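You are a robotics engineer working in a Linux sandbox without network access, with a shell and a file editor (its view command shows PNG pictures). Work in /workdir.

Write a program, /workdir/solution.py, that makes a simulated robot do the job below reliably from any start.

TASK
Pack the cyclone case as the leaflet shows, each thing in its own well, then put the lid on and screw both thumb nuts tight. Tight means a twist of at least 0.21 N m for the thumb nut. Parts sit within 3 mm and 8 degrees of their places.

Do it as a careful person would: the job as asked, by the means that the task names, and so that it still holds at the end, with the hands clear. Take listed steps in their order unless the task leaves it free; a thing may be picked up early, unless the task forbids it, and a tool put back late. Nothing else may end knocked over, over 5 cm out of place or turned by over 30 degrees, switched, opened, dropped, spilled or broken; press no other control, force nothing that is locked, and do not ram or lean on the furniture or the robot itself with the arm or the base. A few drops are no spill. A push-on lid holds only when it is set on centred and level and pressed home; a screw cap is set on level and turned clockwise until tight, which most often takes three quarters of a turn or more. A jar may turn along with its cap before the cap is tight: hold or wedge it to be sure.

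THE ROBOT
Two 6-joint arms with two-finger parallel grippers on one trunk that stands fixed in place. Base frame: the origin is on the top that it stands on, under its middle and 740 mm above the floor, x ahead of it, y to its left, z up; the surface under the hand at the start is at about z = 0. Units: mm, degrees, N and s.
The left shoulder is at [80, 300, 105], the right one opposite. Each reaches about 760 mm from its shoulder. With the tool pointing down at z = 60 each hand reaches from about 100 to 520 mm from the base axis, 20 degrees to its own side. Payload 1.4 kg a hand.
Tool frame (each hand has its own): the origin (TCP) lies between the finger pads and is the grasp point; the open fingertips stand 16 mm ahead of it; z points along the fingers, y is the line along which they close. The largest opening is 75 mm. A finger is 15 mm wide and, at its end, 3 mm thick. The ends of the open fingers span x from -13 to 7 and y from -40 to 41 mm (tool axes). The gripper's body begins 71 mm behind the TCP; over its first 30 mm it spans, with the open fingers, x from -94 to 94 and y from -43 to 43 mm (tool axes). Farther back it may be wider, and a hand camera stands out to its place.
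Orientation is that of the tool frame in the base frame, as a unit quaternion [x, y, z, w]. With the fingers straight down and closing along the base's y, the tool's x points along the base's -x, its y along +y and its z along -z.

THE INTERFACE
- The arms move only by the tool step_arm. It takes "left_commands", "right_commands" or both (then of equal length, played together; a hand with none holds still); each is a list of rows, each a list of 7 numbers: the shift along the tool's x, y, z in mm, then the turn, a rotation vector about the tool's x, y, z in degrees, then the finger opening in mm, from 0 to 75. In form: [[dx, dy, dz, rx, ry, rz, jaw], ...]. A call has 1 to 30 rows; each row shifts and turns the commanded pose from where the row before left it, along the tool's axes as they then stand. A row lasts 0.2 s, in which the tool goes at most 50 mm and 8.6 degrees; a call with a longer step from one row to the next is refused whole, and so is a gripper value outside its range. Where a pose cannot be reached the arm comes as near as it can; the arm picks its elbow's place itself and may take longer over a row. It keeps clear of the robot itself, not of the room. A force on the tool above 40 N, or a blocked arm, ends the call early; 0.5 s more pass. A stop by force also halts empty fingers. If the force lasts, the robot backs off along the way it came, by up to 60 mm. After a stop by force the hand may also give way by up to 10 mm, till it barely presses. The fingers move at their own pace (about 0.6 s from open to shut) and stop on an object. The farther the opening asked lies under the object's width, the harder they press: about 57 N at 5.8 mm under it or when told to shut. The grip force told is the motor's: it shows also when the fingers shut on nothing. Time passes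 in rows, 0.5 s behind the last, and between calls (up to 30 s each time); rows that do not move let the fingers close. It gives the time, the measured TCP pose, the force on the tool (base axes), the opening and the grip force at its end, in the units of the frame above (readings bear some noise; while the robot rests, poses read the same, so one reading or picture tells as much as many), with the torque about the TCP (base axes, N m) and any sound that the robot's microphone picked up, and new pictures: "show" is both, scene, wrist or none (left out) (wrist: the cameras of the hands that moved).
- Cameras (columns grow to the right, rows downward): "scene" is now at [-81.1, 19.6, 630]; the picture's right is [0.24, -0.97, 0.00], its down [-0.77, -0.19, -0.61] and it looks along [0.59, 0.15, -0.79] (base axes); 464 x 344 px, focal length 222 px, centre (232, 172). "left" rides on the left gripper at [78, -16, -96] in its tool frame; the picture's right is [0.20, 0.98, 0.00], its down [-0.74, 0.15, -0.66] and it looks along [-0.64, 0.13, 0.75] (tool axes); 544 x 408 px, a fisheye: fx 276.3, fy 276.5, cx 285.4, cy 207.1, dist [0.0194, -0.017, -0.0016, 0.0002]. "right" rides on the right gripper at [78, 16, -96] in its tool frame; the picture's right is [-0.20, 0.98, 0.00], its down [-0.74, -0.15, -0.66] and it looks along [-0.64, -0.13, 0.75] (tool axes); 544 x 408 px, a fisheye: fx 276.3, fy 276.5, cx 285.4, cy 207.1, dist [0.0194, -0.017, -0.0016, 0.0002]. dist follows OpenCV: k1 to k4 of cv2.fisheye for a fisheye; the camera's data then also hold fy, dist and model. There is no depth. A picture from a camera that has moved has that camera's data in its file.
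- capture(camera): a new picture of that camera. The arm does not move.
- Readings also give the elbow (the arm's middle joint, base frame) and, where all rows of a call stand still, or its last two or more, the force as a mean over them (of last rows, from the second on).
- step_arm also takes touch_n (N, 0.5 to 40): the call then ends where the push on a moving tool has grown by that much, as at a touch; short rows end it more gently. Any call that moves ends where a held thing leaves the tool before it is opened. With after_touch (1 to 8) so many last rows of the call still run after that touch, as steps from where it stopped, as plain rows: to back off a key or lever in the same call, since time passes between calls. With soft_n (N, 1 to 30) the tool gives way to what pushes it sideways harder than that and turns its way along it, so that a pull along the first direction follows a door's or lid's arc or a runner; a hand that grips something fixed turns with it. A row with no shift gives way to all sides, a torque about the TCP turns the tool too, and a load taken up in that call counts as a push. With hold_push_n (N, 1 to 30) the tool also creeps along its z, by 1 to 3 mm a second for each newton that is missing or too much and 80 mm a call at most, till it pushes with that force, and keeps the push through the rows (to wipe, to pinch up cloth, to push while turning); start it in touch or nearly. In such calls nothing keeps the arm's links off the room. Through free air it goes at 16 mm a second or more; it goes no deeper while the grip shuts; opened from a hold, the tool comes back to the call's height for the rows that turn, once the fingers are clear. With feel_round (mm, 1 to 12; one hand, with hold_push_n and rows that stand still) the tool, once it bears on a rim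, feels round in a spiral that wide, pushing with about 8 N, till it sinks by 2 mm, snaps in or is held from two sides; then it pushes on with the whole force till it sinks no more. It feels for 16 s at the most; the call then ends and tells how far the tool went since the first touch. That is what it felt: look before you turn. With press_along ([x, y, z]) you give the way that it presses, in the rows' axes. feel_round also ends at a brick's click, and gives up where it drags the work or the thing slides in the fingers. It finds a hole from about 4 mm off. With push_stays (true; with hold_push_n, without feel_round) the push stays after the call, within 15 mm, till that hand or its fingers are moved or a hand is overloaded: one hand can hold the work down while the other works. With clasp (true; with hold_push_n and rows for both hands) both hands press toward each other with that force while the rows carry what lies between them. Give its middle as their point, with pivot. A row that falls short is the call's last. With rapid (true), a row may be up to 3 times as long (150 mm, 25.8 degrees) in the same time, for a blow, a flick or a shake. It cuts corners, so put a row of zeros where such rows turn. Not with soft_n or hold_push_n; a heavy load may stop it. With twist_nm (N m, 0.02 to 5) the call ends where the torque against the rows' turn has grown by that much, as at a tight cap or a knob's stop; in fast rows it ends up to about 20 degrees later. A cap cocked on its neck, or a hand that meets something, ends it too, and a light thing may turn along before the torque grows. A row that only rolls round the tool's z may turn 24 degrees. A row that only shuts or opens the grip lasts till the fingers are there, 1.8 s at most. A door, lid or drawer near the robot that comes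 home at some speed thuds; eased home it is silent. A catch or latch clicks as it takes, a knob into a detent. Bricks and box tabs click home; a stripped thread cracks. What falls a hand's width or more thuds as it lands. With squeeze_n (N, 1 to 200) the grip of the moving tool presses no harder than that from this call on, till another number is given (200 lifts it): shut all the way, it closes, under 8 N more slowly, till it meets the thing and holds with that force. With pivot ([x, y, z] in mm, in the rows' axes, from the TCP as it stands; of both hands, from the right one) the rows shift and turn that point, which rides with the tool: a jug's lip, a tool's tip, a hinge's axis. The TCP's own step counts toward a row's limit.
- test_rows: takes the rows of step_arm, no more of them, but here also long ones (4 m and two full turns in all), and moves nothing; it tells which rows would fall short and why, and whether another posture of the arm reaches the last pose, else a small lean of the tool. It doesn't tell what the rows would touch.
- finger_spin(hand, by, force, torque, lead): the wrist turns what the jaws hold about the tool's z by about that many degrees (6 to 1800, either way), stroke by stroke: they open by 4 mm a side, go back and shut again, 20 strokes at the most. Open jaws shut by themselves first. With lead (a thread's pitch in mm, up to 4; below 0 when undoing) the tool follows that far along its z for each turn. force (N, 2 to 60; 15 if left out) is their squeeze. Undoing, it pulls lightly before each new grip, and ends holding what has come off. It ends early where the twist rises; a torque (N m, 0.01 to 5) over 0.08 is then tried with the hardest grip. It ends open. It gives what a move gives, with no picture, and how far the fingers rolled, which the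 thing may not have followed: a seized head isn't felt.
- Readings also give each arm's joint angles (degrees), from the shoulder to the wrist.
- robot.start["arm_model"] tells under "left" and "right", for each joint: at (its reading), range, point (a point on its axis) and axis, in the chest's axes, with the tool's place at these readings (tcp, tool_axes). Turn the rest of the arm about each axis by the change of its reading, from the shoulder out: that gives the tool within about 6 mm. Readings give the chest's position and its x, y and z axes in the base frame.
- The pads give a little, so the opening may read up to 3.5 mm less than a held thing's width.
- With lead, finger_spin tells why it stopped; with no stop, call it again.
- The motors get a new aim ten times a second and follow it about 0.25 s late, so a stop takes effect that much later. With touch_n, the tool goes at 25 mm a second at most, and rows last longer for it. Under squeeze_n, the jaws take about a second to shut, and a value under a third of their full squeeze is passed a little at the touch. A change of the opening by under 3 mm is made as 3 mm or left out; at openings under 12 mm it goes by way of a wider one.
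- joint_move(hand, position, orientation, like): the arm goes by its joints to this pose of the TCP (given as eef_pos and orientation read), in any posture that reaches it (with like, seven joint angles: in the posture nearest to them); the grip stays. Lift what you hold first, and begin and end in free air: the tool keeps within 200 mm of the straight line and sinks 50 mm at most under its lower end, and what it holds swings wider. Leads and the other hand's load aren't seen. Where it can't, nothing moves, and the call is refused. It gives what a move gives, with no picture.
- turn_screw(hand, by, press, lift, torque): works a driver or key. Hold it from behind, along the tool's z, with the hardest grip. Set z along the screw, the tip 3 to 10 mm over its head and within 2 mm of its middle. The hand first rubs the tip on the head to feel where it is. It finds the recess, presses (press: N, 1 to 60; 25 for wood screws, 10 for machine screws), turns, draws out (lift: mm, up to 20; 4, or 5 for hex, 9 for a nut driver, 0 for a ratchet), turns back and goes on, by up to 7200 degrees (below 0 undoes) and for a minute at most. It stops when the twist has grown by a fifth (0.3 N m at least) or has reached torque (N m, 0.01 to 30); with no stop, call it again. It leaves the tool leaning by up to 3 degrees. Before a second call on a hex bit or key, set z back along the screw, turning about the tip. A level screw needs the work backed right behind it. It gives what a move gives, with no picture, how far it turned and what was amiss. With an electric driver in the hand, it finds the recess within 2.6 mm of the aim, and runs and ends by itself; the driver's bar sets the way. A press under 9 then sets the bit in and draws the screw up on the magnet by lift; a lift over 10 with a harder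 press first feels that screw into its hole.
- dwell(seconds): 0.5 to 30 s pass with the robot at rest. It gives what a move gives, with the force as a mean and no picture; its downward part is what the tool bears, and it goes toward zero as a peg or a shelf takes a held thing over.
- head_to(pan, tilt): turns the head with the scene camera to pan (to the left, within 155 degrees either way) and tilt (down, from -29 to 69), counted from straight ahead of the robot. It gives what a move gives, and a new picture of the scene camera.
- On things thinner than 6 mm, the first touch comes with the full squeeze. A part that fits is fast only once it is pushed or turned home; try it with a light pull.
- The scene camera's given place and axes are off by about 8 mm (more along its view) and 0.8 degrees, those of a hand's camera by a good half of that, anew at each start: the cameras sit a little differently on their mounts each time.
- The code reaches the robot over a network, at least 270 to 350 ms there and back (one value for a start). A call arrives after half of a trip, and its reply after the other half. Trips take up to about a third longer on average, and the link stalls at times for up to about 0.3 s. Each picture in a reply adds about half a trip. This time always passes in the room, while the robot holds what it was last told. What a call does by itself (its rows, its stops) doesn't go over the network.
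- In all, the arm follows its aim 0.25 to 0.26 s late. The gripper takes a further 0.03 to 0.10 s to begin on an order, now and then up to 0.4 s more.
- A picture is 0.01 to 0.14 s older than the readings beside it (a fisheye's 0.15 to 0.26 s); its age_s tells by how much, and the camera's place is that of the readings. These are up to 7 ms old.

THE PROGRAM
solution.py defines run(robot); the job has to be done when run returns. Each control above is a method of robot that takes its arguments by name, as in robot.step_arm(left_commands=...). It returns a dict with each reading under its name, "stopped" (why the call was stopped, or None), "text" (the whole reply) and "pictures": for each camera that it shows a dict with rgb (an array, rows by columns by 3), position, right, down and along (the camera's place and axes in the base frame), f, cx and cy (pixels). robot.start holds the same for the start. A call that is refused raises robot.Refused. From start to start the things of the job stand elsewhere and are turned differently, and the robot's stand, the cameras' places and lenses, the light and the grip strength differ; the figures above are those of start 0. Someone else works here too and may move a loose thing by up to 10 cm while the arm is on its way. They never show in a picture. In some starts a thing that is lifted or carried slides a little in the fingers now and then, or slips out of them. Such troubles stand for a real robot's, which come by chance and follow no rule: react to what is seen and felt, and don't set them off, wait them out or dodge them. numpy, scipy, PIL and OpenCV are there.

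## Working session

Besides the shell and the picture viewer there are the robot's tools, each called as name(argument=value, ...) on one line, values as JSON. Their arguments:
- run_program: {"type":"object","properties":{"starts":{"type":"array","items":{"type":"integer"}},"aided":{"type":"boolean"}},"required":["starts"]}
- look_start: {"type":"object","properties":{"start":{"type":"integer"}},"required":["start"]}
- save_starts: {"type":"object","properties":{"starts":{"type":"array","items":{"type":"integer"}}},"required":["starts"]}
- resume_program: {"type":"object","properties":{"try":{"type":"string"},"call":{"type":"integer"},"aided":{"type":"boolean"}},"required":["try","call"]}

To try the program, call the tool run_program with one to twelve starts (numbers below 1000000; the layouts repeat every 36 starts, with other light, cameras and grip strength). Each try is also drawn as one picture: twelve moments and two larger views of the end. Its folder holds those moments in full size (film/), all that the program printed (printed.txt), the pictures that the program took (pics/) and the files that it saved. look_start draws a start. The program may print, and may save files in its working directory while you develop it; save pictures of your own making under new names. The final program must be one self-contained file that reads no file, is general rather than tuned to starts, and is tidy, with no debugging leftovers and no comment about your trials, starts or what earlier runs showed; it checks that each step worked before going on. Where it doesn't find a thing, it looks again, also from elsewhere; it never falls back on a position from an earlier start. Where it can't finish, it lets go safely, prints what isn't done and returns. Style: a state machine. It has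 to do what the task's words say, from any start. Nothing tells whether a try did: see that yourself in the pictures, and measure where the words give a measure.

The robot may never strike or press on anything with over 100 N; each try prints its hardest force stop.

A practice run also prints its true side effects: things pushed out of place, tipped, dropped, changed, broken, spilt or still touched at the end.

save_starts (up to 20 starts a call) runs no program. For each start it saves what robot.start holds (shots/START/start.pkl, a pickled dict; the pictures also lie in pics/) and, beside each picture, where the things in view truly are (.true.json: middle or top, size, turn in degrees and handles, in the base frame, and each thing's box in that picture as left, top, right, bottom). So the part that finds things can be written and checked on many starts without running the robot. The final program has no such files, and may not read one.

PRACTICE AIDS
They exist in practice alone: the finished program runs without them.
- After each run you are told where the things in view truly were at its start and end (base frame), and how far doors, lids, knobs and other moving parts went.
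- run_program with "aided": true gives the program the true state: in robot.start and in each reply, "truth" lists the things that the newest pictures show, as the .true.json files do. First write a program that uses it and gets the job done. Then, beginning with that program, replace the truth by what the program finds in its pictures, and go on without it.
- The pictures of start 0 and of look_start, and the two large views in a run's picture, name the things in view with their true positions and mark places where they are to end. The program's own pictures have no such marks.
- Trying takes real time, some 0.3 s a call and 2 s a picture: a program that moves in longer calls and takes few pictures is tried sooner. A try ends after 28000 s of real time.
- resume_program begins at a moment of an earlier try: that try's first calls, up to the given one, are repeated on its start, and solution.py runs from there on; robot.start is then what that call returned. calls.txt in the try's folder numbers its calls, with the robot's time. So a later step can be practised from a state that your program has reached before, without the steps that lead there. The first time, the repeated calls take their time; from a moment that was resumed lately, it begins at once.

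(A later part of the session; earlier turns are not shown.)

```bash
cd /workdir && sed -n 330,620p src/c_vision.py; cat src/b_colours.py | cut -c1-200
```

```text
        return apply(self.pose(), self.shape.middle[None])[0]

    def lay(self, pose, slop=FLAT):
        """Starts anew at a pose; slop tells in which ways it may lie otherwise."""
        self.status, self.slop = "loose", slop * (1, 1, not self.round or pose[2, 2] < 0.9, 1, 1, 1)
        self.put(None, shift(*apply(pose, self.shape.middle[None])[0]), pose, self.slop)


class Finger:
    def __init__(self, tool, side):
        self.tool, self.side, self.width = tool, side, 75.0
        self.shape, self.status, self.screws = FINGERS[side > 0], "finger", tool.screws

    def pose(self):
        return self.tool.pose() @ shift(y=self.side * self.width / 2)


# ---------------------------------------------------------------- the scene

# What rides with a camera shows the same errors in each picture, so it counts for less.
TRUST = {"held": 0.5, "finger": 0.5}


class World:
    """What is known of the things, arms and cameras; it learns from readings and pictures."""

    def __init__(self, start):
        self.state, self.bodies = Filter(), []
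        self.joints = {hand: Joints(self.state, hand) for hand in HANDS}
        self.tool = {hand: Frame(self.state, self.joints[hand], EYE, SAG) for hand in HANDS}
        self.camera = {hand: Frame(self.state, self.tool[hand], MOUNT[hand], MOUNT_ERROR) for hand in HANDS}
        self.camera["scene"] = Frame(self.state, None, EYE, HEAD_ERROR)
        self.fingers = {hand: [Finger(self.tool[hand], side) for side in (-1, 1)] for hand in HANDS}
        self.lens = {name: Lens(picture) for name, picture in start["pictures"].items()}
        self.read(start)

    def read(self, reply):
        for hand in HANDS:
            pose, slope = slopes(hand, joints_of(reply, hand))
            miss = untwist(inv(pose) @ tool_of(reply, hand)) / READING
            slope = slope / READING[:, None]
            angles = joints_of(reply, hand) + np.linalg.solve(slope.T @ slope + np.eye(6) / 0.05 ** 2, slope.T @ miss)
            self.state.fade(self.tool[hand].slot, np.exp(-norm(angles - self.joints[hand].read) / 40), SAG)
            self.joints[hand].read = angles
            for finger in self.fingers[hand]:
                finger.width = reply[hand + "_width"]

    def present(self, *kinds):
        return [b for b in self.bodies if b.status != "lost" and (not kinds or b.kind in kinds)]

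    def add(self, kind, pose, slop=FLAT):
        """Lays a thing of this kind at a pose: the nearest lost one, or a new one."""
        lost = [b for b in self.bodies if b.kind == kind and b.status == "lost"]
        body = min(lost, key=lambda b: norm(place(b.pose()) - place(pose))) if lost else Body(self.state, kind)
        if not lost:
            self.bodies.append(body)
        body.lay(pose, slop)
        body.facing = 0.0
        return body

    def grasp(self, hand, body):
        """The fingers have shut on a body, which centres and squares it between them."""
        pivot, pose = self.tool[hand].pose() @ shift(z=PAD), body.pose()
        across = unit(np.cross(pivot[:3, 1], pose[:3, 2]))
        pivot[:3, :3] = np.c_[across, pivot[:3, 1], np.cross(across, pivot[:3, 1])]
        centre = apply(inv(pose), place(pivot)[None]) * (not body.round, 0, 1)
        body.hand_over(self.tool[hand], pivot)
        body.status, body.slop = "held", SLID
        self.state.blur(body.slot, np.array([3, 0.7, 0 if body.round else 5, 0.5, 5, 0.3]))
        poses = body.anchor @ twist(np.vstack([np.zeros(6), 0.01 * np.eye(6)])) @ body.offset
        misses = np.c_[apply(poses, centre)[:, 0, 1], np.degrees(poses[:, 1, [2, 0]]) * (1, not body.round)]
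        rows = np.zeros((3, len(self.state.x)))
        rows[:, body.slot] = (misses[1:] - misses[0]).T / 0.01
        self.state.measure(rows, -misses[0], np.diag([0.4, 0.5, 0.5]))

    def touch(self, body, base, height):
        """A body's foot rests at a height on another body."""
        foot = place(body.pose())
        row = np.r_[np.cross(foot, Z), Z] @ (body.screws() - base.screws())
        self.state.measure(row[None], np.array([height - (foot - place(base.pose()))[2]]), np.array([[1.0]]))

    def arm_parts(self, hand):
        upper, fore, wrist, _ = links(hand, self.joints[hand].angles())
        tool = self.tool[hand].pose()
        return [(UPPER_ARM, upper), (FOREARM, fore), (WRIST_BLOCK, wrist), (GRIPPER, tool), (STALK[hand], tool)]

    def scenery(self, name, first=None):
        """The bodies to compare with a camera's picture, and all parts that it may show, those first."""
        bodies = self.present() + self.fingers.get(name, [])
        first = bodies if first is None else first
        parts = [(b.shape, b.pose()) for b in first + [b for b in bodies if b not in first]]
        parts += [(POLE_FOOT if name == "scene" else POLE, EYE)]
        for hand in HANDS:
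            parts += [(FOOT, shift(*BASE[hand][:2]))] + self.arm_parts(hand)[:4 if hand == name else 5]
            parts += [(f.shape, f.pose()) for f in self.fingers[hand] if hand != name]
        return first, parts

    def render(self, name):
        bodies, parts = self.scenery(name)
        return bodies, parts, cast(parts, self.camera[name].pose(), self.lens[name].grid)

    def observe(self, name, picture, kinds=(), fallen=()):
        """Learns from a picture; looks in it for new things of some kinds, and for fallen ones."""
        camera = self.camera[name]
        view = View(self.lens[name], picture, camera)
        if name == "scene":
            camera.anchor = shift(*picture["position"])
            camera.anchor[:3, :3] = np.array([picture["right"], picture["down"], picture["along"]]).T
        pull = self.align(name, view)
        for body in self.review(name, view, ["held"]):
            pull[body.slot] = 0
        self.refine(name, view, None, pull)
        changed = self.review(name, view, ["loose", "packed"]) + self.detect(name, view, kinds, fallen)
        if changed:
            self.refine(name, view, changed, 0)
        return view

    def align(self, name, view):
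        """Shifts the camera till the things' paints fall on their colours; gives the change."""
        lens, camera, pull = view.lens, self.camera[name], np.zeros(len(self.state.x))
        for _ in range(3):
            bodies, _, layers = self.render(name)
            depth, paint = front(layers)
            still = [k for k, b in enumerate(bodies) if b.status in ("loose", "packed")]
            owner = layers[0].argmin(0)
            shown = np.isin(owner, still) & lens.inside(lens.cells)
            if shown.sum() < 30:
                break
            pose = camera.pose()
            shares = np.bincount(owner[shown], minlength=len(bodies))
            screws = sum(bodies[k].screws() * shares[k] / shown.sum() for k in still if shares[k]) - camera.screws()
            screws = np.linalg.solve(adjoint(pose), screws)
            root = np.linalg.cholesky(screws @ self.state.cov @ screws.T + 1e-6 * np.eye(6)) * 1.3
            points = lens.grid[shown] * depth[shown, None]
            flow = (lens.pixels(apply(twist(root.T * 0.01), points)) - lens.cells[shown]) / 0.01
            spread = np.sqrt(np.mean(np.sum(flow ** 2, (0, 2))))
            if spread < 1.5:
                break
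            flat = paint.reshape(lens.rows, lens.columns)
            band = cv2.morphologyEx(flat, cv2.MORPH_GRADIENT, np.ones((3, 3)), iterations=int(2 + spread / 2)).ravel()
            chosen = RANDOM.permutation(np.flatnonzero(band[shown]))[:700]
            cells, paints, flow = lens.cells[shown][chosen], paint[shown][chosen], flow[:, chosen]
            clear = (owner == len(layers[0]) - 1) | np.isin(owner, still)

            def score(z):
                pixels = cells + np.tensordot(z, flow, 1)
                pixel, cell = lens.index(pixels)
                return np.sum(view.gain(paints, TABLE, pixel) * clear[cell] * lens.inside(pixels), 1) / 8 - np.sum(z * z, 1)

            z = climb(score, 6, 9, int(np.clip(12 * spread, 80, 300)))[0]
            change = self.state.cov @ screws.T @ np.linalg.solve(root.T, z) * 1.3 ** 2
            self.state.x += change
            pull += change
            if np.abs(np.tensordot(z, flow, 1)).max() < 12:
                break
        return pull

    def review(self, name, view, statuses):
        """Follows things that have shifted or face the other way, and drops those that are gone; lists the first."""
        if not any(b.status in statuses for b in self.bodies):
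            return []
        bodies, parts, layers = self.render(name)
        changed = []
        for k, body in enumerate(bodies):
            whole = np.isfinite(layers[0][k]).sum() * STRIDE ** 2
            if body.status not in statuses or whole < 200 or body.kind == "leaflet":
                continue
            behind, others = front(layers, k), parts[:k] + parts[k + 1:]
            old = best = view.rate(body.shape, body.pose(), others, behind)
            if old.area < max(200, 0.25 * whole):
                continue
            pivot = body.pivot() if body.status == "held" else shift(*body.middle())
            if old.support < 0.7 * old.marks or not old.good or body.status == "held":
                for pose in (old.pose, view.search(body.shape, pivot, old.pose, body.slop, behind)[0]):
                    new = view.rate(body.shape, view.settle(body.shape, pivot, pose, body.slop, others), others, behind)
                    if new.good and new.merit > max(best.merit, old.merit + 3 + 0.15 * old.marks):
                        best = new
            if KINDS[body.kind].period == 360 and body.status == "loose" and body.facing < 60 and best.pose[2, 2] > 0.9:
                pose = view.search(body.shape, pivot, best.pose @ turn(2, 180), body.slop / 2, behind)[0]
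                new = view.rate(body.shape, view.settle(body.shape, pivot, pose, body.slop, others), others, behind)
                body.facing += best.merit - new.merit
                best, body.facing = new if body.facing < 0 else best, abs(body.facing)
            if best is not old:
                body.put(body.parent, pivot, best.pose, body.slop)
                changed.append(body)
            elif old.gain < -0.3 * old.area and old.support < 0.35 * old.marks and body.status != "held":
                body.status = "lost"
        return changed

    def seeds(self, view, kind, behind, level):
        """Spots at a height where a kind's telltale paint shows and nothing known explains it."""
        lens, camera = view.lens, view.camera
        rays = lens.grid @ camera[:3, :3].T
        far = (camera[2, 3] - level) / np.maximum(-rays[:, 2], 1e-3)
        pixel, paint = lens.index(lens.cells)[0], PAINT[KINDS[kind].telltale]
        odd = (view.gain(paint, behind[1], pixel) > 2) & (view.like[paint, pixel] > 1) & lens.inside(lens.cells)
        odd &= (far > 0) & (far < np.minimum(behind[0] + 30, 1300))
        spots = (place(camera) + rays[odd] * far[odd, None])[:, :2]
        area = (far[odd] * STRIDE / lens.focal[0]) ** 2
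        edges = np.arange(0, 901, 10), np.arange(-800, 801, 10)
        heap = cv2.GaussianBlur(np.histogram2d(*spots.T, edges, weights=area)[0], (0, 0), SHAPES[kind].radius / 25)
        peaks = np.argwhere((heap == cv2.dilate(heap, np.ones((5, 5)))) & (heap > 8))
        peaks = sorted(peaks, key=lambda p: -heap[tuple(p)])[:KINDS[kind].count + 3]
        return [np.array([10 * i + 5, 10 * j - 795, level]) for i, j in peaks]

    def candidates(self, view, kind, fallen, behind):
        """Poses at which a kind's paints explain something, with the gain and the slop."""
        shape, period = SHAPES[kind], KINDS[kind].period
        for ground, slop in ((0, FLAT), (FOAM, ASKEW))[:1 + fallen]:
            for rest in rests(kind)[:None if fallen else 1]:
                spins = [0] if period == 0 and rest[2, 2] > 0.9 else range(0, 360, 60) if rest[2, 2] < 0.9 else range(0, period, 60)
                sigma = np.r_[slop[:2], 25.0 * (len(spins) > 1), np.full(2, shape.radius / 4), slop[5]]
                for seed in self.seeds(view, kind, behind, ground + apply(rest, shape.middle[None])[0, 2]):
                    if ground and not any(b.shape.distance(apply(inv(b.pose()), seed[None] * (1, 1, 0.1)))[0] < 10 for b in self.present("case")):
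                        continue
                    starts = shift(*seed[:2], ground) @ turn(2, np.array(spins)) @ rest
                    gain, area = view.match(shape, starts, behind)
                    if np.any((gain > -1.5 * area) & (area > 150)):
                        yield (*max((view.search(shape, shift(*seed), pose, sigma, behind) for pose in starts), key=lambda r: r[1]), slop)

    def detect(self, name, view, kinds, fallen):
        """Adds the things that explain the most of what is still unexplained, best first; lists them."""
        if not kinds:
            return []
        _, parts, layers = self.render(name)
        behind = front(layers)
        open_view = np.full(len(behind[0]), np.inf), behind[1]
        fits, added = [], []
        for kind in kinds:
            shape = SHAPES[kind]
            for pose, gain, slop in self.candidates(view, kind, kind in fallen, behind):
                if gain > 100:
                    pose = view.settle(shape, shift(*apply(pose, shape.middle[None])[0]), pose, slop, parts)
                    fits.append((view.rate(shape, pose, parts, behind), kind, slop))
        for fit, kind, slop in sorted(fits, key=lambda f: -f[0].merit):
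            shape = SHAPES[kind]
            fit = view.rate(shape, fit.pose, parts, behind) if added and fit.good else fit
            middle = apply(fit.pose, shape.middle[None])
            if (fit.good and fit.area > 0.45 * view.match(shape, fit.pose, open_view)[1]
                    and view.lens.inside(view.lens.pixels(apply(inv(view.camera), middle)), 5)[0]
                    and min(other.distance(apply(inv(pose), middle))[0] for other, pose in parts) > 0
                    and len(self.present(kind)) < KINDS[kind].count + 2 * (shape.radius < 100)):
                added.append(self.add(kind, fit.pose, slop))
                _, parts, layers = self.render(name)
                behind = front(layers)
        return added

    def find_leaflet(self, name, view):
        """Looks for the leaflet, which stands behind the case."""
        _, parts, layers = self.render(name)
        shape, pose = SHAPES["leaflet"], self.present("case")[0].pose() @ LEAFLET_PLACE
        slop = np.array([0.05, 0.05, 2.0, 20.0, 20.0, 0.1])
        for _ in range(2):
            pose = view.settle(shape, pose, view.search(shape, pose, pose, slop, front(layers))[0], slop, parts)
            slop = slop / 2
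        self.add("leaflet", pose)

    def refine(self, name, view, bodies, pull):
        """Fits the edges of some bodies, or all, by an iterated Kalman update from a state pulled off its prior."""
        state, prior = self.state, self.state.x - pull
        for reach in (6, 3, 2):
            bodies, parts = self.scenery(name, bodies)
            if not bodies:
                return
            shown = [(b, m) for b, m in zip(bodies, view.marks(parts, len(bodies), reach)) if len(m[0])]
            for _ in range(2):
                info, push = np.zeros(state.cov.shape), np.zeros(len(prior))
                camera, moves = view.camera, view.mount.screws()
                for body, marks in shown:
                    stiffness, force, _ = view.tug(camera, body.pose(), marks, reach)
                    screws = (body.screws() - moves) * TRUST.get(body.status, 1.0)
                    info += screws.T @ stiffness @ screws
                    push += screws.T @ force * TRUST.get(body.status, 1.0)
                system = np.eye(len(prior)) + state.cov @ info
                state.x = prior + np.linalg.solve(system, state.cov @ (push + info @ (state.x - prior)))
        cov = np.linalg.solve(system, state.cov)
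        state.cov = (cov + cov.T) / 2


# ---------------------------------------------------------------- colours
# A colour is log(rgb / rgb of the table + 0.08).  Each paint has a mean, the lower triangle of the
# root of its covariance, and a share of stray pixels such as print and glints.

TABLE_RGB = (110, 125, 115)
COLOURS = {
    "table": ((-0.19, -0.22, -0.24), (0.325, 0.352, 0.056, 0.367, 0.058, 0.034), 1.00),
    "foam": ((-0.63, -0.75, -0.67), (0.248, 0.244, 0.039, 0.238, 0.036, 0.036), 0.03),
    "well": ((-1.57, -1.88, -1.92), (0.436, 0.286, 0.295, 0.221, 0.427, 0.083), 0.03),
    "orange": ((0.02, -0.82, -1.52), (0.389, 0.341, 0.081, 0.195, 0.228, 0.125), 0.05),
    "steel": ((-0.39, -0.57, -0.56), (0.407, 0.397, 0.072, 0.394, 0.084, 0.055), 0.03),
    "black": ((-1.16, -1.31, -1.28), (0.231, 0.225, 0.082, 0.242, 0.085, 0.050), 0.13),
    "yellow": ((0.22, -0.13, -1.42), (0.279, 0.285, 0.054, 0.264, 0.071, 0.153), 0.04),
    "navy": ((-1.43, -1.44, -1.17), (0.468, 0.446, 0.114, 0.402, 0.199, 0.107), 0.03),
    "white": ((0.20, 0.05, 0.04), (0.350, 0.357, 0.050, 0.361, 0.050, 0.041), 0.03),
    "wax": ((0.22, 0.03, -0.02), (0.336, 0.354, 0.048, 0.370, 0.047, 0.035), 0.03),
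    "green": ((-0.97, -0.51, -0.78), (0.277, 0.282, 0.130, 0.299, 0.099, 0.039), 0.03),
    "gold": ((-0.17, -0.49, -0.94), (0.280, 0.288, 0.094, 0.322, 0.133, 0.057), 0.03),
    "red": ((-0.11, -0.82, -0.88), (0.314, 0.364, 0.402, 0.370, 0.460, 0.062), 0.03),
    "teal": ((-1.13, -0.27, -0.20), (0.245, 0.221, 0.149, 0.232, 0.160, 0.033), 0.06),
    "brown": ((-0.73, -1.25, -1.45), (0.355, 0.329, 0.110, 0.316, 0.207, 0.084), 0.03),
    "pink": ((0.15, -0.18, -0.24), (0.208, 0.211, 0.036, 0.218, 0.035, 0.034), 0.03),
    "blue": ((-0.89, -0.57, -0.03), (0.207, 0.197, 0.070, 0.201, 0.094, 0.042), 0.30),
    "finger": ((-0.79, -0.93, -0.91), (0.265, 0.275, 0.054, 0.298, 0.055, 0.042), 0.04),
    "print": ((0.35, 0.19, 0.20), (0.292, 0.302, 0.041, 0.315, 0.041, 0.033), 0.60),
}
```

```bash
cd /workdir && cat src/d_move.py src/d_plan.py
```

```text
# ---------------------------------------------------------------- room to move

FAR = 30.0


def cloud(shape, count):
    """Corners and surface samples of a shape."""
    corners = np.vstack([s.points[::1 + len(s.points) // 20] for s in shape.solids if s.bulky])
    return np.vstack([corners, shape.skin(count)[0]])


FINGER_CLOUDS = [cloud(Shape(*finger.solids[:2]), 200) for finger in FINGERS]
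HAND_CLOUD = {hand: np.vstack([cloud(GRIPPER, 220), cloud(STALK[hand], 110)]) for hand in HANDS}
LINK_CLOUDS = [cloud(UPPER_ARM, 40), cloud(FOREARM, 90), cloud(WRIST_BLOCK, 60)]


class Room:
    """How clear one arm, and what it holds, stays of everything else."""

    def __init__(self, world, hand, without=(), extra=(), load=None):
        self.hand, self.load = hand, load
        other = HANDS[hand == "left"]
        self.parts = [(LEAFLET_BULK if b.kind == "leaflet" else b.shape, b.pose()) for b in world.present() if b not in without and b.status != "held"]
        self.parts += [(POLE, EYE), (FOOT, shift(*BASE[other][:2])), *extra]
        self.foot = [(FOOT, shift(*BASE[hand][:2]))]
        self.other_arm = world.arm_parts(other)

    @staticmethod
    def gaps(points, parts):
        """For each row of points, the least distance to the parts, FAR at most."""
        flat = points.reshape(-1, 3)
        x, y, z = np.float32(flat.T)
        gap = np.full(len(flat), FAR)
        for shape, pose in parts:
            corners = apply(pose, shape.box)
            low, high = corners.min(0) - FAR, corners.max(0) + FAR
            i = np.flatnonzero((z < high[2]) & (x > low[0]) & (x < high[0]) & (y > low[1]) & (y < high[1]))
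            if len(i):
                gap[i] = np.minimum(gap[i], shape.distance(apply(inv(pose), flat[i])))
        return gap.reshape(points.shape[:-1]).min(-1)

    def around(self, points):
        return np.minimum(self.gaps(points, self.parts + self.foot), points[..., 2].min(-1) + 2)

    def fingers(self, tools, opening):
        return self.around(np.concatenate([apply(tools @ shift(y=side * opening / 2), c) for c, side in zip(FINGER_CLOUDS, (-1, 1))], -2))

    def rest(self, q, other_arm=False):
        """Clearance of all but the fingers; links farther from the fingertips need more."""
        *frames, tools = links(self.hand, q)
        hand = apply(tools, HAND_CLOUD[self.hand])
        arm = np.concatenate([apply(f, c) for f, c in zip(frames, LINK_CLOUDS)], -2)
        gap = np.minimum(self.around(hand) - 2, self.gaps(arm, self.parts) - 8)
        if other_arm:
            gap = np.minimum(gap, self.gaps(np.concatenate([hand, arm], -2), self.other_arm) - 10)
        return gap

    def clearance(self, q, opening):
        tools = forward(self.hand, q)
        gap = np.minimum(self.rest(q, True), self.fingers(tools, opening))
        if self.load is not None:
            gap = np.minimum(gap, self.around(apply(tools, self.load)))
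        return gap

    def route(self, start, goal, opening):
        """Joint angles along a clear way through the air, or None."""
        ends = self.clearance(np.array([start, goal]), opening)
        tucked = [np.array([[q[0], shoulder, elbow, 80, 0, q[5]] for q in (start, goal)])
                  for shoulder, elbow in ((20, -35), (0, -15), (-20, 5), (-10, -35), (-35, -5), (-45, 15), (-35, -40))]
        lifted = [np.array([start, goal]) - (0, shoulder, elbow, 0, 0, 0) for shoulder, elbow in ((6, 3), (14, 4), (24, -6), (24, 10))]
        ways = [[start, goal]] + [[start, *via[pick], goal] for via in lifted + tucked for pick in ([0], [1], [0, 1])]
        ways += [[start, up[0], *via, up[1], goal] for up in lifted[1:3] for via in tucked]
        best, most = None, -6.0
        for way in sorted(ways, key=lambda w: norm(np.diff(w, axis=0)).sum()):
            if slack(np.array(way[1:-1] or way[1:])).min() < 0:
                continue
            path = resample(self.hand, np.array(way), 22, 8)
            spots = place(forward(self.hand, path))
            wanted = np.minimum(18, np.minimum(*(end + 0.15 * norm(spots - spots[k]) for end, k in zip(ends - 1, (0, -1)))))
            gap = self.clearance(path, opening)
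            spare = np.min(gap - wanted)
            if spare >= 0:
                return path
            if spare > most and gap.min() > min(*ends, 6) - 1:
                best, most = path, spare
        return best


def resample(hand, way, step, swing):
    """Joint angles along straight joint moves, at most so many mm and degrees of the tool apart."""
    dense = np.vstack([np.linspace(a, b, 8, endpoint=False) for a, b in zip(way, way[1:])] + [way[-1]])
    tools = forward(hand, dense)
    moves = untwist(inv(tools[:-1]) @ tools[1:])
    run = np.r_[0, np.cumsum(np.maximum(norm(moves[:, 3:]) / step, norm(moves[:, :3]) / swing) + 1e-9)]
    at = np.linspace(0, run[-1], int(np.ceil(run[-1])) + 1)
    return np.stack([np.interp(at, run, joint) for joint in dense.T], -1)


def line(start, goal, count=8):
    """Poses along a straight move."""
    share = np.linspace(0, 1, count + 1)[:, None]
    return start @ twist(share * untwist(inv(start) @ goal))


def viewpoints(room, target, distance, opening, now, shun=()):
    """Joint angles from which the hand's camera sees a point from above, the best first."""
    bearing, tilt, roll = (a.ravel() for a in np.meshgrid(np.arange(0, 360, 20), (8, 18, 28, 38, 48, 58), np.arange(0, 360, 20)))
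    sight = shift(*target) @ turn(2, bearing) @ turn(1, 180 - tilt) @ shift(z=-distance)
    q = inverse(room.hand, sight @ turn(2, roll) @ turn(0, -14) @ inv(MOUNT[room.hand]))
    cost = tilt + 0.04 * norm(q - now)
    for eye in shun:
        cost += np.maximum(0, 35 - between(place(sight) - target, eye - target)) * 2
    i = np.flatnonzero(slack(q) > 4)
    i = i[np.argsort(cost[i])][:150]
    return q[i[room.clearance(q[i], opening) > 18]] if len(i) else q[i]


# ---------------------------------------------------------------- moving
# A joint trails its command by an offset, by its play in the way it last went, and by the load.

PLAY = np.array([0.2, 0.65, 0.55, 0.38, 0.42, 0.38])
STIFFNESS = np.radians(np.radians([80e3, 80e3, 80e3, 10e3, 10e3, 10e3]))
SCATTER = np.array([0.15, 0.15, 0.15, 0.8, 0.8, 0.8])
CREEP = 0.25
STILL = np.zeros((1, 6))


class Arm:
    """Drives one arm to true poses, and learns how it trails its commands."""

    def __init__(self, robot, world, hand):
        self.robot, self.world, self.hand = robot, world, hand
        self.joints, self.tool = world.joints[hand], world.tool[hand]
        self.reply, self.jaw = robot.start, 75.0
        self.lag = Filter()
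        self.offset, self.play, self.load = (self.lag.new_slot() for _ in range(3))
        self.lag.x[self.play] = PLAY
        self.lag.blur(self.play, PLAY / 4)
        self.command = Frame(self.lag, None, tool_of(self.reply, hand), SCATTER / 3)

    def pose(self):
        return self.tool.pose()

    def angles(self):
        return self.joints.angles()

    def reading(self, name):
        return np.array(self.reply[f"{self.hand}_{name}"])

    def take(self, reply, lost=False):
        """Notes a reply; lost tells that the robot has changed the commanded pose by itself."""
        self.reply = reply
        self.world.read(reply)
        if lost or reply["stopped"] or "out of reach" in reply["text"]:
            pose = tool_of(reply, self.hand)
            exact = "commanded pose is now the measured one" in reply["text"] + str(reply["stopped"])
            self.command.put(None, pose, pose, SCATTER * (1 if exact else 8))
            return False
        return True

    def rows(self, rows, **options):
        """Plays rows of turns and shifts; tells whether they ran to their end."""
        for row in rows:
            self.command.offset = self.command.offset @ twist(row)
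        rows = [[*map(float, row[3:]), *map(float, row[:3]), float(self.jaw)] for row in rows]
        return self.take(self.robot.step_arm(**{self.hand + "_commands": rows}, **options), "hold_push_n" in options)

    def weigh(self, sigma):
        """Forgets the load; it may now be about so many newtons."""
        self.lag.fade(self.load, 0.0, np.r_[np.zeros(5), sigma])

    def trailing(self, q, way):
        """How the joints' lags depend on the unknowns of the lag filter."""
        pose, slope = slopes(self.hand, q)
        load = np.zeros((6, 6))
        load[:, 5] = pose[2, :3] @ slope[3:] / STIFFNESS
        return np.hstack([np.eye(6), np.diag(way), load, np.zeros((6, 6))])

    def follow(self, path, step=40.0, free=True, **options):
        """Goes through true joint angles; tells whether it got to their end.  Free is without contact."""
        before, command = self.joints.read, self.command.pose()
        aims, mark = [np.nan_to_num(inverse(self.hand, command))], before
        if norm(aims[0] - before) > 25:
            aims = [before]
        for q in resample(self.hand, path, step, 6.5)[1:] - (self.angles() - before):
            mark = np.clip(mark, q - CREEP, q + CREEP)
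            way = (q - mark) / CREEP
            aims.append(np.clip(q + self.trailing(q, way) @ self.lag.x, LOW - 1.5, HIGH + 1.5))
        aims = np.vstack([resample(self.hand, np.array(pair), 44, 7.6)[1:] for pair in zip(aims, aims[1:])])
        poses = np.concatenate([command[None], forward(self.hand, aims)])
        rows = untwist(inv(poses[:-1]) @ poses[1:])
        if not all(self.rows(part, **options) for part in np.array_split(rows, (len(rows) + 29) // 30)):
            return False
        self.lag.fade(self.offset, np.exp(-norm(self.joints.read - before) / 150), PLAY / 2)
        if free:
            self.learn(way)
        return True

    def learn(self, way):
        lag = self.trailing(self.joints.read, way)
        pose, slope = slopes(self.hand, self.joints.read + lag @ self.lag.x)
        rows = slope @ lag - np.linalg.solve(adjoint(pose), self.command.screws())
        noise = np.hstack([np.diag(SCATTER), slope * PLAY * (0.9 - 0.6 * abs(way))])
        self.lag.measure(rows, untwist(inv(pose) @ self.command.pose()), noise)

    def steer(self, goals, tip, spin):
        """Joint angles that bring a frame on the tool as near as they can to one pose after another."""
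        tip = inv(self.joints.pose()) @ self.pose() @ tip
        error, weight = self.angles() - self.joints.read, np.array([1.0, 1.0, spin, 2.0, 2.0, 1.0])
        path = [self.angles()]
        for goal in goals:
            q = path[-1]
            for _ in range(3):
                pose, slope = slopes(self.hand, q, tip)
                system = np.vstack([slope * weight[:, None], 0.3 * np.eye(6)])
                miss = np.r_[untwist(inv(pose) @ goal) * weight, np.zeros(6)]
                q = q + lsq_linear(system, miss, (LOW + error - q, HIGH + error - q), "bvls").x
            path.append(q)

    def straight(self, *goals, tip=EYE, spin=1.0, step=20.0, **options):
        """Moves a frame on the tool along straight lines through poses."""
        starts = (self.pose() @ tip, *goals)
        poses = np.concatenate([line(a, b, 1 + int(norm(place(b) - place(a)) / 12))[1:] for a, b in zip(starts, goals)])
        return self.follow(self.steer(poses, tip, spin), step, **options)

    def look(self, kinds=()):
        self.rows(STILL, show="wrist")
        return self.world.observe(self.hand, self.reply["pictures"][self.hand], kinds)
# ---------------------------------------------------------------- planning

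Station = namedtuple("Station", "cost hand tool opening rise standoff")
Plan = namedtuple("Plan", "cost body pick goal final")


def grips(kind):
    """Tool poses in a thing's frame, with the width gripped and a cost."""
    flips = (0, 180) if KINDS[kind].period == 360 else (0,)
    pitches = (*range(-70, 0, 10), 0, 5, 10, *range(15, 71, 5))
    table = [(shift(x, 0, z) @ turn(2, flip) @ turn(1, 180 - pitch) @ shift(z=-PAD), width, abs(pitch) / 12 + abs(x) / 8)
             for x, z, width in KINDS[kind].holds for flip in flips for pitch in pitches]
    return [np.array(column) for column in zip(*table)]


def reachable(world, hand, tools):
    """Joint angles for tool poses, and how far their readings stay from the limits."""
    q = inverse(hand, tools)
    return q, slack(q - world.state.x[world.joints[hand].slot])


def stations(world, hand, body, pose, holds, widths, rise, picking, without=()):
    """For each hold on a thing at a pose: the best way for a hand to be there, or None."""
    period = KINDS[body.kind].period
    spins = np.arange(0, 360, period or 10)
    poses = np.repeat(pose @ turn(2, spins), len(holds), 0)
    hold = np.tile(np.arange(len(holds)), len(spins))
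    tools = poses @ holds[hold]
    back = unit((BASE[hand] - place(pose)) * (1, 1, 0))
    rises, offs = np.array([70, 45, 30, 12]), np.array([back * b + Z * up for b, up in ((0, 70), (20, 70), (40, 60), (60, 45))])
    q, spare = reachable(world, hand, tools)
    i = np.flatnonzero((spare > 1.5) & (abs(tools[:, 2, 1]) < 0.15) & (tools[:, 2, 2] < -0.3))
    risen = reachable(world, hand, shift(z=rises)[:, None] @ tools[i])[1] > 1
    stood = reachable(world, hand, shift(*offs.T)[:, None] @ tools[i])[1] > 1
    good = stood.any(0) & risen[rises >= rise].any(0)
    i, high, off = i[good], rises[risen.argmax(0)][good], offs[stood.argmax(0)][good]
    best = [None] * len(holds)
    if not len(i):
        return best
    tools, q, hold, poses = tools[i], q[i], hold[i], poses[i]
    room = Room(world, hand, (body, *without), [(body.shape, pose)] if picking else [])
    gaps = (8, 14, 22) if picking else (8,)
    shown = shift(z=0 if picking else 4) @ tools
    fingers = np.array([room.fingers(shown, widths[hold] + gap) for gap in gaps])
    opening = widths[hold] + np.array(gaps)[fingers.argmax(0)]
    clear = np.minimum(fingers.max(0), room.rest(q))
    slant = np.flatnonzero((clear > 0) & (high < 70))
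    bare = Room(world, hand, (body, *without))
    for share in (0.4, 1.0) if len(slant) else ():
        way = shift(*(off[slant] * share + Z * high[slant, None] * (1 - share)).T)
        clear[slant] = np.min([clear[slant], room.fingers(way @ tools[slant], opening[slant]),
                               np.nan_to_num(room.rest(inverse(hand, way @ tools[slant])), nan=-1),
                               bare.around(apply(way @ poses[slant], cloud(body.shape, 60)))], 0)
    cost = 30 / (np.clip(clear, 0, 12) + 0.5) + np.maximum(0, 8 - spare[i]) / 2 + (70 - high) / 20 + np.maximum(0, -35 - q[:, 2]) / 5
    for k in np.argsort(-cost):
        if clear[k] > 1:
            best[hold[k]] = Station(cost[k], hand, tools[k], opening[k], high[k], shift(*off[k]) @ tools[k])
    return best


def costs(options):
    return np.array([s.cost if s else np.inf for s in options])


def free_spots(world, body, count=7):
    """Roomy places on the table, among the arms' feet and the case."""
    case = world.present("case")[0]
    known = np.vstack([apply(b.pose(), b.shape.box)[:, :2] for b in world.present("case", "lid", "leaflet")] + [BASE[h][:2] for h in HANDS])
    spots = np.stack(np.meshgrid(np.arange(80, 600, 20), np.arange(-500, 501, 20), 20), -1).reshape(-1, 3)
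    planes = ConvexHull(known).equations
    spots = spots[((spots[:, :2] @ planes[:, :2].T + planes[:, 2]).max(1) < 0) & (apply(inv(case.pose()), spots)[:, 1] < 130)]
    parts = [(POLE, EYE)] + [(FOOT, shift(*BASE[h][:2])) for h in HANDS]
    parts += [(BULK.get(b.kind, b.shape), b.pose()) for b in world.present() if b is not body]
    room = np.min([shape.distance(apply(inv(pose), spots)) for shape, pose in parts], 0)
    reach = np.array([norm((spots - BASE[h])[:, :2]) for h in HANDS])
    merit = np.minimum(room, 90) - np.maximum(0, reach.max(0) - 440) / 5 - np.maximum(0, 200 - reach.min(0)) / 2
    merit[room < body.shape.high[0] + 14] = -np.inf
    chosen = []
    while len(chosen) < count and np.isfinite(merit.max()):
        chosen.append(spots[merit.argmax()] * (1, 1, 0))
        merit[norm(spots - spots[merit.argmax()]) < 70] = -np.inf
    return chosen


def plan_move(world, body, goal, without=(), thorough=True):
    """The next pick and where it leads: to the goal, or to a spot on the table for a new grip."""
    holds, widths, extra = grips(body.kind)
    picks = [s for h in HANDS for s in stations(world, h, body, body.pose(), holds, widths, 12, True, without)]
    first = costs(picks) + np.tile(extra, 2)
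    if not np.isfinite(first.min()):
        return None
    last = np.zeros(len(first))
    best = None
    if goal is not None:
        last = costs([s for h in HANDS for s in stations(world, h, body, goal, holds, widths, 45, False)]) + np.tile(extra, 2)
        k = np.argmin(first + last)
        best = Plan(first[k] + last[k], body, picks[k], goal, True) if np.isfinite(first[k] + last[k]) else None
        if not thorough or best and best.cost < first.min() + last.min() + 14:
            return best
    useful = np.flatnonzero(np.isfinite(np.minimum(first, last if goal is not None else np.inf)).reshape(2, -1).any(0))
    both = np.r_[useful, useful + len(holds)]
    for spot in free_spots(world, body):
        for yaw in range(0, KINDS[body.kind].period or 1, 30):
            pose = shift(*spot) @ turn(2, yaw)
            middle = costs([s for h in HANDS for s in stations(world, h, body, pose, holds[useful], widths[useful], 12, True)])
            k = np.argmin(first[both] + middle)
            cost = first[both][k] + middle[k] + min(np.min(middle + last[both]), 80) + 6
            if np.isfinite(cost) and (not best or cost < best.cost):
                best = Plan(cost, body, picks[both[k]], pose, False)
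        if best and best.cost < first.min() + last.min() + 20:
            break
    return best
```

```bash
cd /workdir && cat spy.py dv.py tdet.py replay.py fake.py
```

```text
# ---- dev only
import pickle, time, traceback
np.set_printoptions(precision=2, suppress=True, linewidth=170)
NAME = {'cyclone case': 'case', 'large battery': 'battery', 'tablet tube': 'tube', 'antiseptic flask': 'flask', 'pocket radio': 'radio', 'pocket torch': 'torch', 'flat sardine tin': 'tin', 'storm candle': 'candle', 'storm matchbox': 'matchbox', 'bandage roll': 'bandage', 'orange lid': 'lid'}
def tpose(t): return shift(t['centre'][0], t['centre'][1], t['foot_top_z'][0]) @ turn(2, t['yaw'])
class Spy:
    def __init__(s, robot):
        s.rb = robot; s.start = robot.start; s.Refused = robot.Refused; s.f = open('calls.pkl', 'wb'); s.n = 0; s.keep('start', {}, robot.start); s.truth = robot.start.get('truth')
    def keep(s, name, k, r):
        r = dict(r); r['pictures'] = {c: {a: b for a, b in p.items() if a != 'rgb'} for c, p in r.get('pictures', {}).items()}
        pickle.dump((name, k, r), s.f); s.f.flush()
    def __getattr__(s, name):
        def call(**k):
            r = getattr(s.rb, name)(**k); s.n += 1; s.keep(name, k, r); s.truth = r.get('truth'); s.last = r
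            return r
        return call
LOG = None
def log(*a):
    global LOG
    LOG = LOG or open('log.txt', 'w'); print(*a, file=LOG, flush=True)
import os
os.environ['OPENBLAS_NUM_THREADS']='1'
import pickle, json, time, glob
from lib import *
import lib
np.set_printoptions(precision=2,suppress=True,linewidth=170)
NAME={'cyclone case':'case','large battery':'battery','tablet tube':'tube','antiseptic flask':'flask','pocket radio':'radio','pocket torch':'torch','flat sardine tin':'tin','storm candle':'candle','storm matchbox':'matchbox','bandage roll':'bandage','orange lid':'lid'}
def tpose(t): return shift(t['centre'][0],t['centre'][1],t['foot_top_z'][0])@turn(2,t['yaw'])
def save(n,rgb): cv2.imwrite('/workdir/v/'+n+'.png',np.clip(rgb,0,255).astype(np.uint8)[...,::-1])
def gam(im,g=0.7): return (255*(np.clip(im,0,255)/255.)**g).astype(np.uint8)
def overlay(w,name,view,s=2,pic=None):
    im=cv2.resize(gam(view.rgb if pic is None else pic),None,fx=s,fy=s,interpolation=cv2.INTER_CUBIC)
    into=inv(w.camera[name].pose())
    B,P=w.scenery(name)
    for b,(local,n,found) in zip(B,view.marks(P,len(B),2) if B else []):
        if not len(local): continue
        u=view.lens.pixels(apply(into@b.pose(),local))
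        for p,f in zip(u,found):
            c=(255,0,0) if not np.isfinite(f[0]) else (0,255,0) if norm(p-f)<0.7 else (255,255,0)
            cv2.circle(im,tuple(np.int32((p+.5)*s*16-8)),16+4*s,c,-1,cv2.LINE_AA,4)
        if hasattr(b,'kind'): cv2.putText(im,b.kind,tuple(np.int32(u.mean(0)*s)),0,.45,(255,255,255),1,cv2.LINE_AA)
    return im
def mosaic(ims,n):
    h=max(i.shape[0] for i in ims);w=max(i.shape[1] for i in ims)
    ims=[np.pad(i,((0,h-i.shape[0]),(0,w-i.shape[1]),(0,0))) for i in ims]
    ims+= [0*ims[0]]*(-len(ims)%n)
    return np.vstack([np.hstack(ims[i:i+n]) for i in range(0,len(ims),n)])
def startof(run):
    """start dict rebuilt from a run folder"""
    s=dict(pictures={})
    for c in('scene','left','right'):
        j=json.load(open(f'{run}/pics/000_{c}.json'));j['rgb']=cv2.imread(f'{run}/pics/000_{c}.png')[...,::-1];s['pictures'][c]=j
    return s
def lay_truth(w,things,sig=0.3):
    for t in things:
        if t['name'] in NAME and t['tilt']<2:
            b=w.add(NAME[t['name']],tpose(t));b.put(None,shift(*b.middle()),b.pose(),np.array([.02,.02,.3,sig,sig,.02]));b.true=t
            if b.kind=='case':
                l=w.add('leaflet',tpose(t)@shift(y=268))
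def logs(run):
    L=[e for e in pickle.load(open(run+'/log.pkl','rb'))]
    th={}
    for e in L:
        for t in e['r'].get('truth',[]): th[t['name'],tuple(np.round(np.array(t['centre'])/8))]=t
    s=dict(L[0]['r']);s['pictures']=startof(run)['pictures']
    return s,[e['r'] for e in L if e['r']['pictures']],list(th.values())
def calls(run):
    out=[];f=open(run+'/calls.pkl','rb')
    while True:
        try: out.append(pickle.load(f))
        except EOFError: return out
def data(run):
    """start, replies with pictures (rgb loaded), true things"""
    if os.path.exists(run+'/log.pkl'): return logs(run)
    C=calls(run);files=sorted(glob.glob(run+'/pics/*.png'));q={c:[f for f in files if f.endswith(c+'.png')] for c in('left','right','scene')}
    th={};R=[];last={}
    for n,k,r in C:
        for t in r.get('truth') or []: th[t['name'],tuple(np.round(np.array(t['centre'])/8))]=t
        for c,p in r['pictures'].items(): p['rgb']=cv2.imread(q[c].pop(0))[...,::-1]
        last={**last,**r}
        if r['pictures']: R.append(last)
    return R[0],R[1:],list(th.values())
RUNS=['runs/006_start9','runs/008_start111','runs/010_start0']+sorted(glob.glob('runs/011_*'))
"""Detection from scratch on logged surveys."""
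from dv import *
import sys
SMALL=[k for k in KINDS if k not in('case','leaflet')]
for run in sys.argv[1:] or RUNS+['runs/016_start2']:
    s,R,th=data(run);w=World(s);t0=time.time()
    v=w.observe('scene',s['pictures']['scene'],['case']);w.find_leaflet('scene',v);ims=[];first={}
    for c in HANDS: View(w.lens[c],s['pictures'][c],None)
    n=0
    for r in R[:14]:
        w.read(r)
        for c,p in r['pictures'].items():
            if c=='scene': continue
            v=w.observe(c,p,SMALL);n+=1;ims.append(overlay(w,c,v,1,p['rgb']))
            for b in w.present(): first.setdefault(b,n)
    C=[tpose(t) for t in th if t['name']=='cyclone case'][0]@inv(w.present('case')[0].pose());out=[];left=[t for t in th if t['name'] in NAME]
    for b in w.present():
        if b.kind=='leaflet': continue
        T=C@b.pose();c=[t for t in left if NAME[t['name']]==b.kind and norm(place(T)-place(tpose(t)))<15]
        if c:
            left.remove(c[0]);e=norm(place(T)-place(tpose(c[0])));y=abs(wrap(heading(T[:3,0])-c[0]['yaw'],KINDS[b.kind].period or 1e-9))
            if e>1.8 or y>2: out.append('%s off %.1f/%.0f'%(b.kind,e,y))
        else: out.append('%s@%s#%d'%(b.kind,place(T)[:2].round(),first[b]))
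    print(run[5:],n,'%.1fs/pic'%((time.time()-t0)/n),out,'MISSING',[NAME[t['name']] for t in left],'dropped',[b.kind for b in w.bodies if b.status=='lost'],flush=True)
    save('det_'+run[5:],mosaic(ims[:12],4))
from dv import *
import sys
def steps(run):
    C=calls(run);files=sorted(glob.glob(run+'/pics/*.png'));q={c:[f for f in files if f.endswith(c+'.png')] for c in('left','right','scene')}
    for n,k,r in C:
        for c,p in r['pictures'].items(): p['rgb']=cv2.imread(q[c].pop(0))[...,::-1]
        yield n,k,r
def true_of(r,b):
    c=[t for t in r.get('truth') or [] if NAME.get(t['name'])==b.kind]
    return min(c,key=lambda t:norm(np.array(t['centre'])-b.middle())) if c else None
def replay(run,upto=9999,show=(),verbose=True):
    ims=[];held={}
    for i,(n,k,r) in enumerate(steps(run)):
        if i>upto: break
        if i==0:
            w=World(r)
            for c,p in r['pictures'].items(): View(w.lens[c],p)
            for t in r['truth']:
                if t['name'] in NAME:
                    b=w.add(NAME[t['name']],tpose(t))
                    if b.kind=='case': C=tpose(t);w.add('leaflet',C@shift(y=268));case=b
            if not w.present('lid'): w.add('lid',C@shift(-373,-100))
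            continue
        if 'left_width' in r: w.read(r)
        for h in HANDS:
            rows=k.get(h+'_commands')
            if not rows: continue
            if rows[-1][6]==0 and h not in held and r[h+'_width']>5:
                held[h]=min(w.present(),key=lambda b:norm(b.middle()-place(w.tool[h].pose())));w.grasp(h,held[h])
            elif rows[-1][6]>0 and h in held:
                b=held.pop(h);b.hand_over(case,shift(*b.middle()));b.status='packed';w.state.blur(b.slot,np.array([1,1,1,1,1,5.])*b.free)
        for c,p in r['pictures'].items():
            v=w.observe(c,p);b=held.get(c)
            if b and verbose:
                t=true_of(r,b);e=apply(inv(case.pose()),b.middle()[None])[0];tt=apply(inv(C),np.array([t['centre']]))[0]
                print(i,b.kind,b.status,e-tt,'tilt %.1f/%s'%(between(b.pose()[:3,2],Z),t['tilt']),b.support if hasattr(b,'support') else '',case.support,'cam',w.state.x[w.camera[c].slot].round(1))
            if i in show: ims.append(overlay(w,c,v,2,p['rgb']))
    return w,ims
if __name__=='__main__':
    show=eval(sys.argv[3]) if len(sys.argv)>3 else ()
    w,ims=replay(sys.argv[1],int(sys.argv[2]),show)
    if ims: save('o',mosaic(ims,2))
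"""A kinematic stand-in for the robot, to shake out errors before a real try."""
from dv import *
import sys,importlib.util
class Fake:
    class Refused(Exception): pass
    def __init__(s,n):
        s.start=pickle.load(open(f'/workdir/shots/{n}/start.pkl','rb'));s.start['truth']=json.load(open(f'/workdir/shots/{n}/pics/000_scene.true.json'))['things']
        s.T={h:tool_of(s.start,h) for h in HANDS};s.r=dict(s.start);s.t=0
    def out(s):
        for h in HANDS:
            q=inverse(h,s.T[h]);k=1 if h=='right' else -1
            s.r[h+'_eef_pos']=place(s.T[h]).tolist();s.r[h+'_orientation']=Rotation.from_matrix(s.T[h][:3,:3]).as_quat().tolist()
            s.r[h+'_joint angles']=[k*q[0],q[1],0,q[2]+90,q[3],90-k*q[4],k*q[5]]
        s.r.update(stopped=None,text='',t=s.t);return dict(s.r)
    def step_arm(s,**k):
        for h in HANDS:
            for r in k.get(h+'_commands',[]):
                assert norm(r[:3])<=50 and norm(r[3:6])<=8.6,r
                s.T[h]=s.T[h]@twist([*r[3:6],*r[:3]]);s.r[h+'_width']=r[6];s.t+=.2
        s.t+=.9;return s.out()
    def capture(s,camera): return s.out()
if __name__=='__main__':
    sp=importlib.util.spec_from_file_location('sol','/workdir/solution.py');m=importlib.util.module_from_spec(sp);sp.loader.exec_module(m)
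    os.makedirs('/tmp/f',exist_ok=True);os.chdir('/tmp/f')
    for n in sys.argv[1:]:
        f=Fake(n);t=time.time();m.run(f);print(n,'sim',f.t,'cpu',time.time()-t)
```

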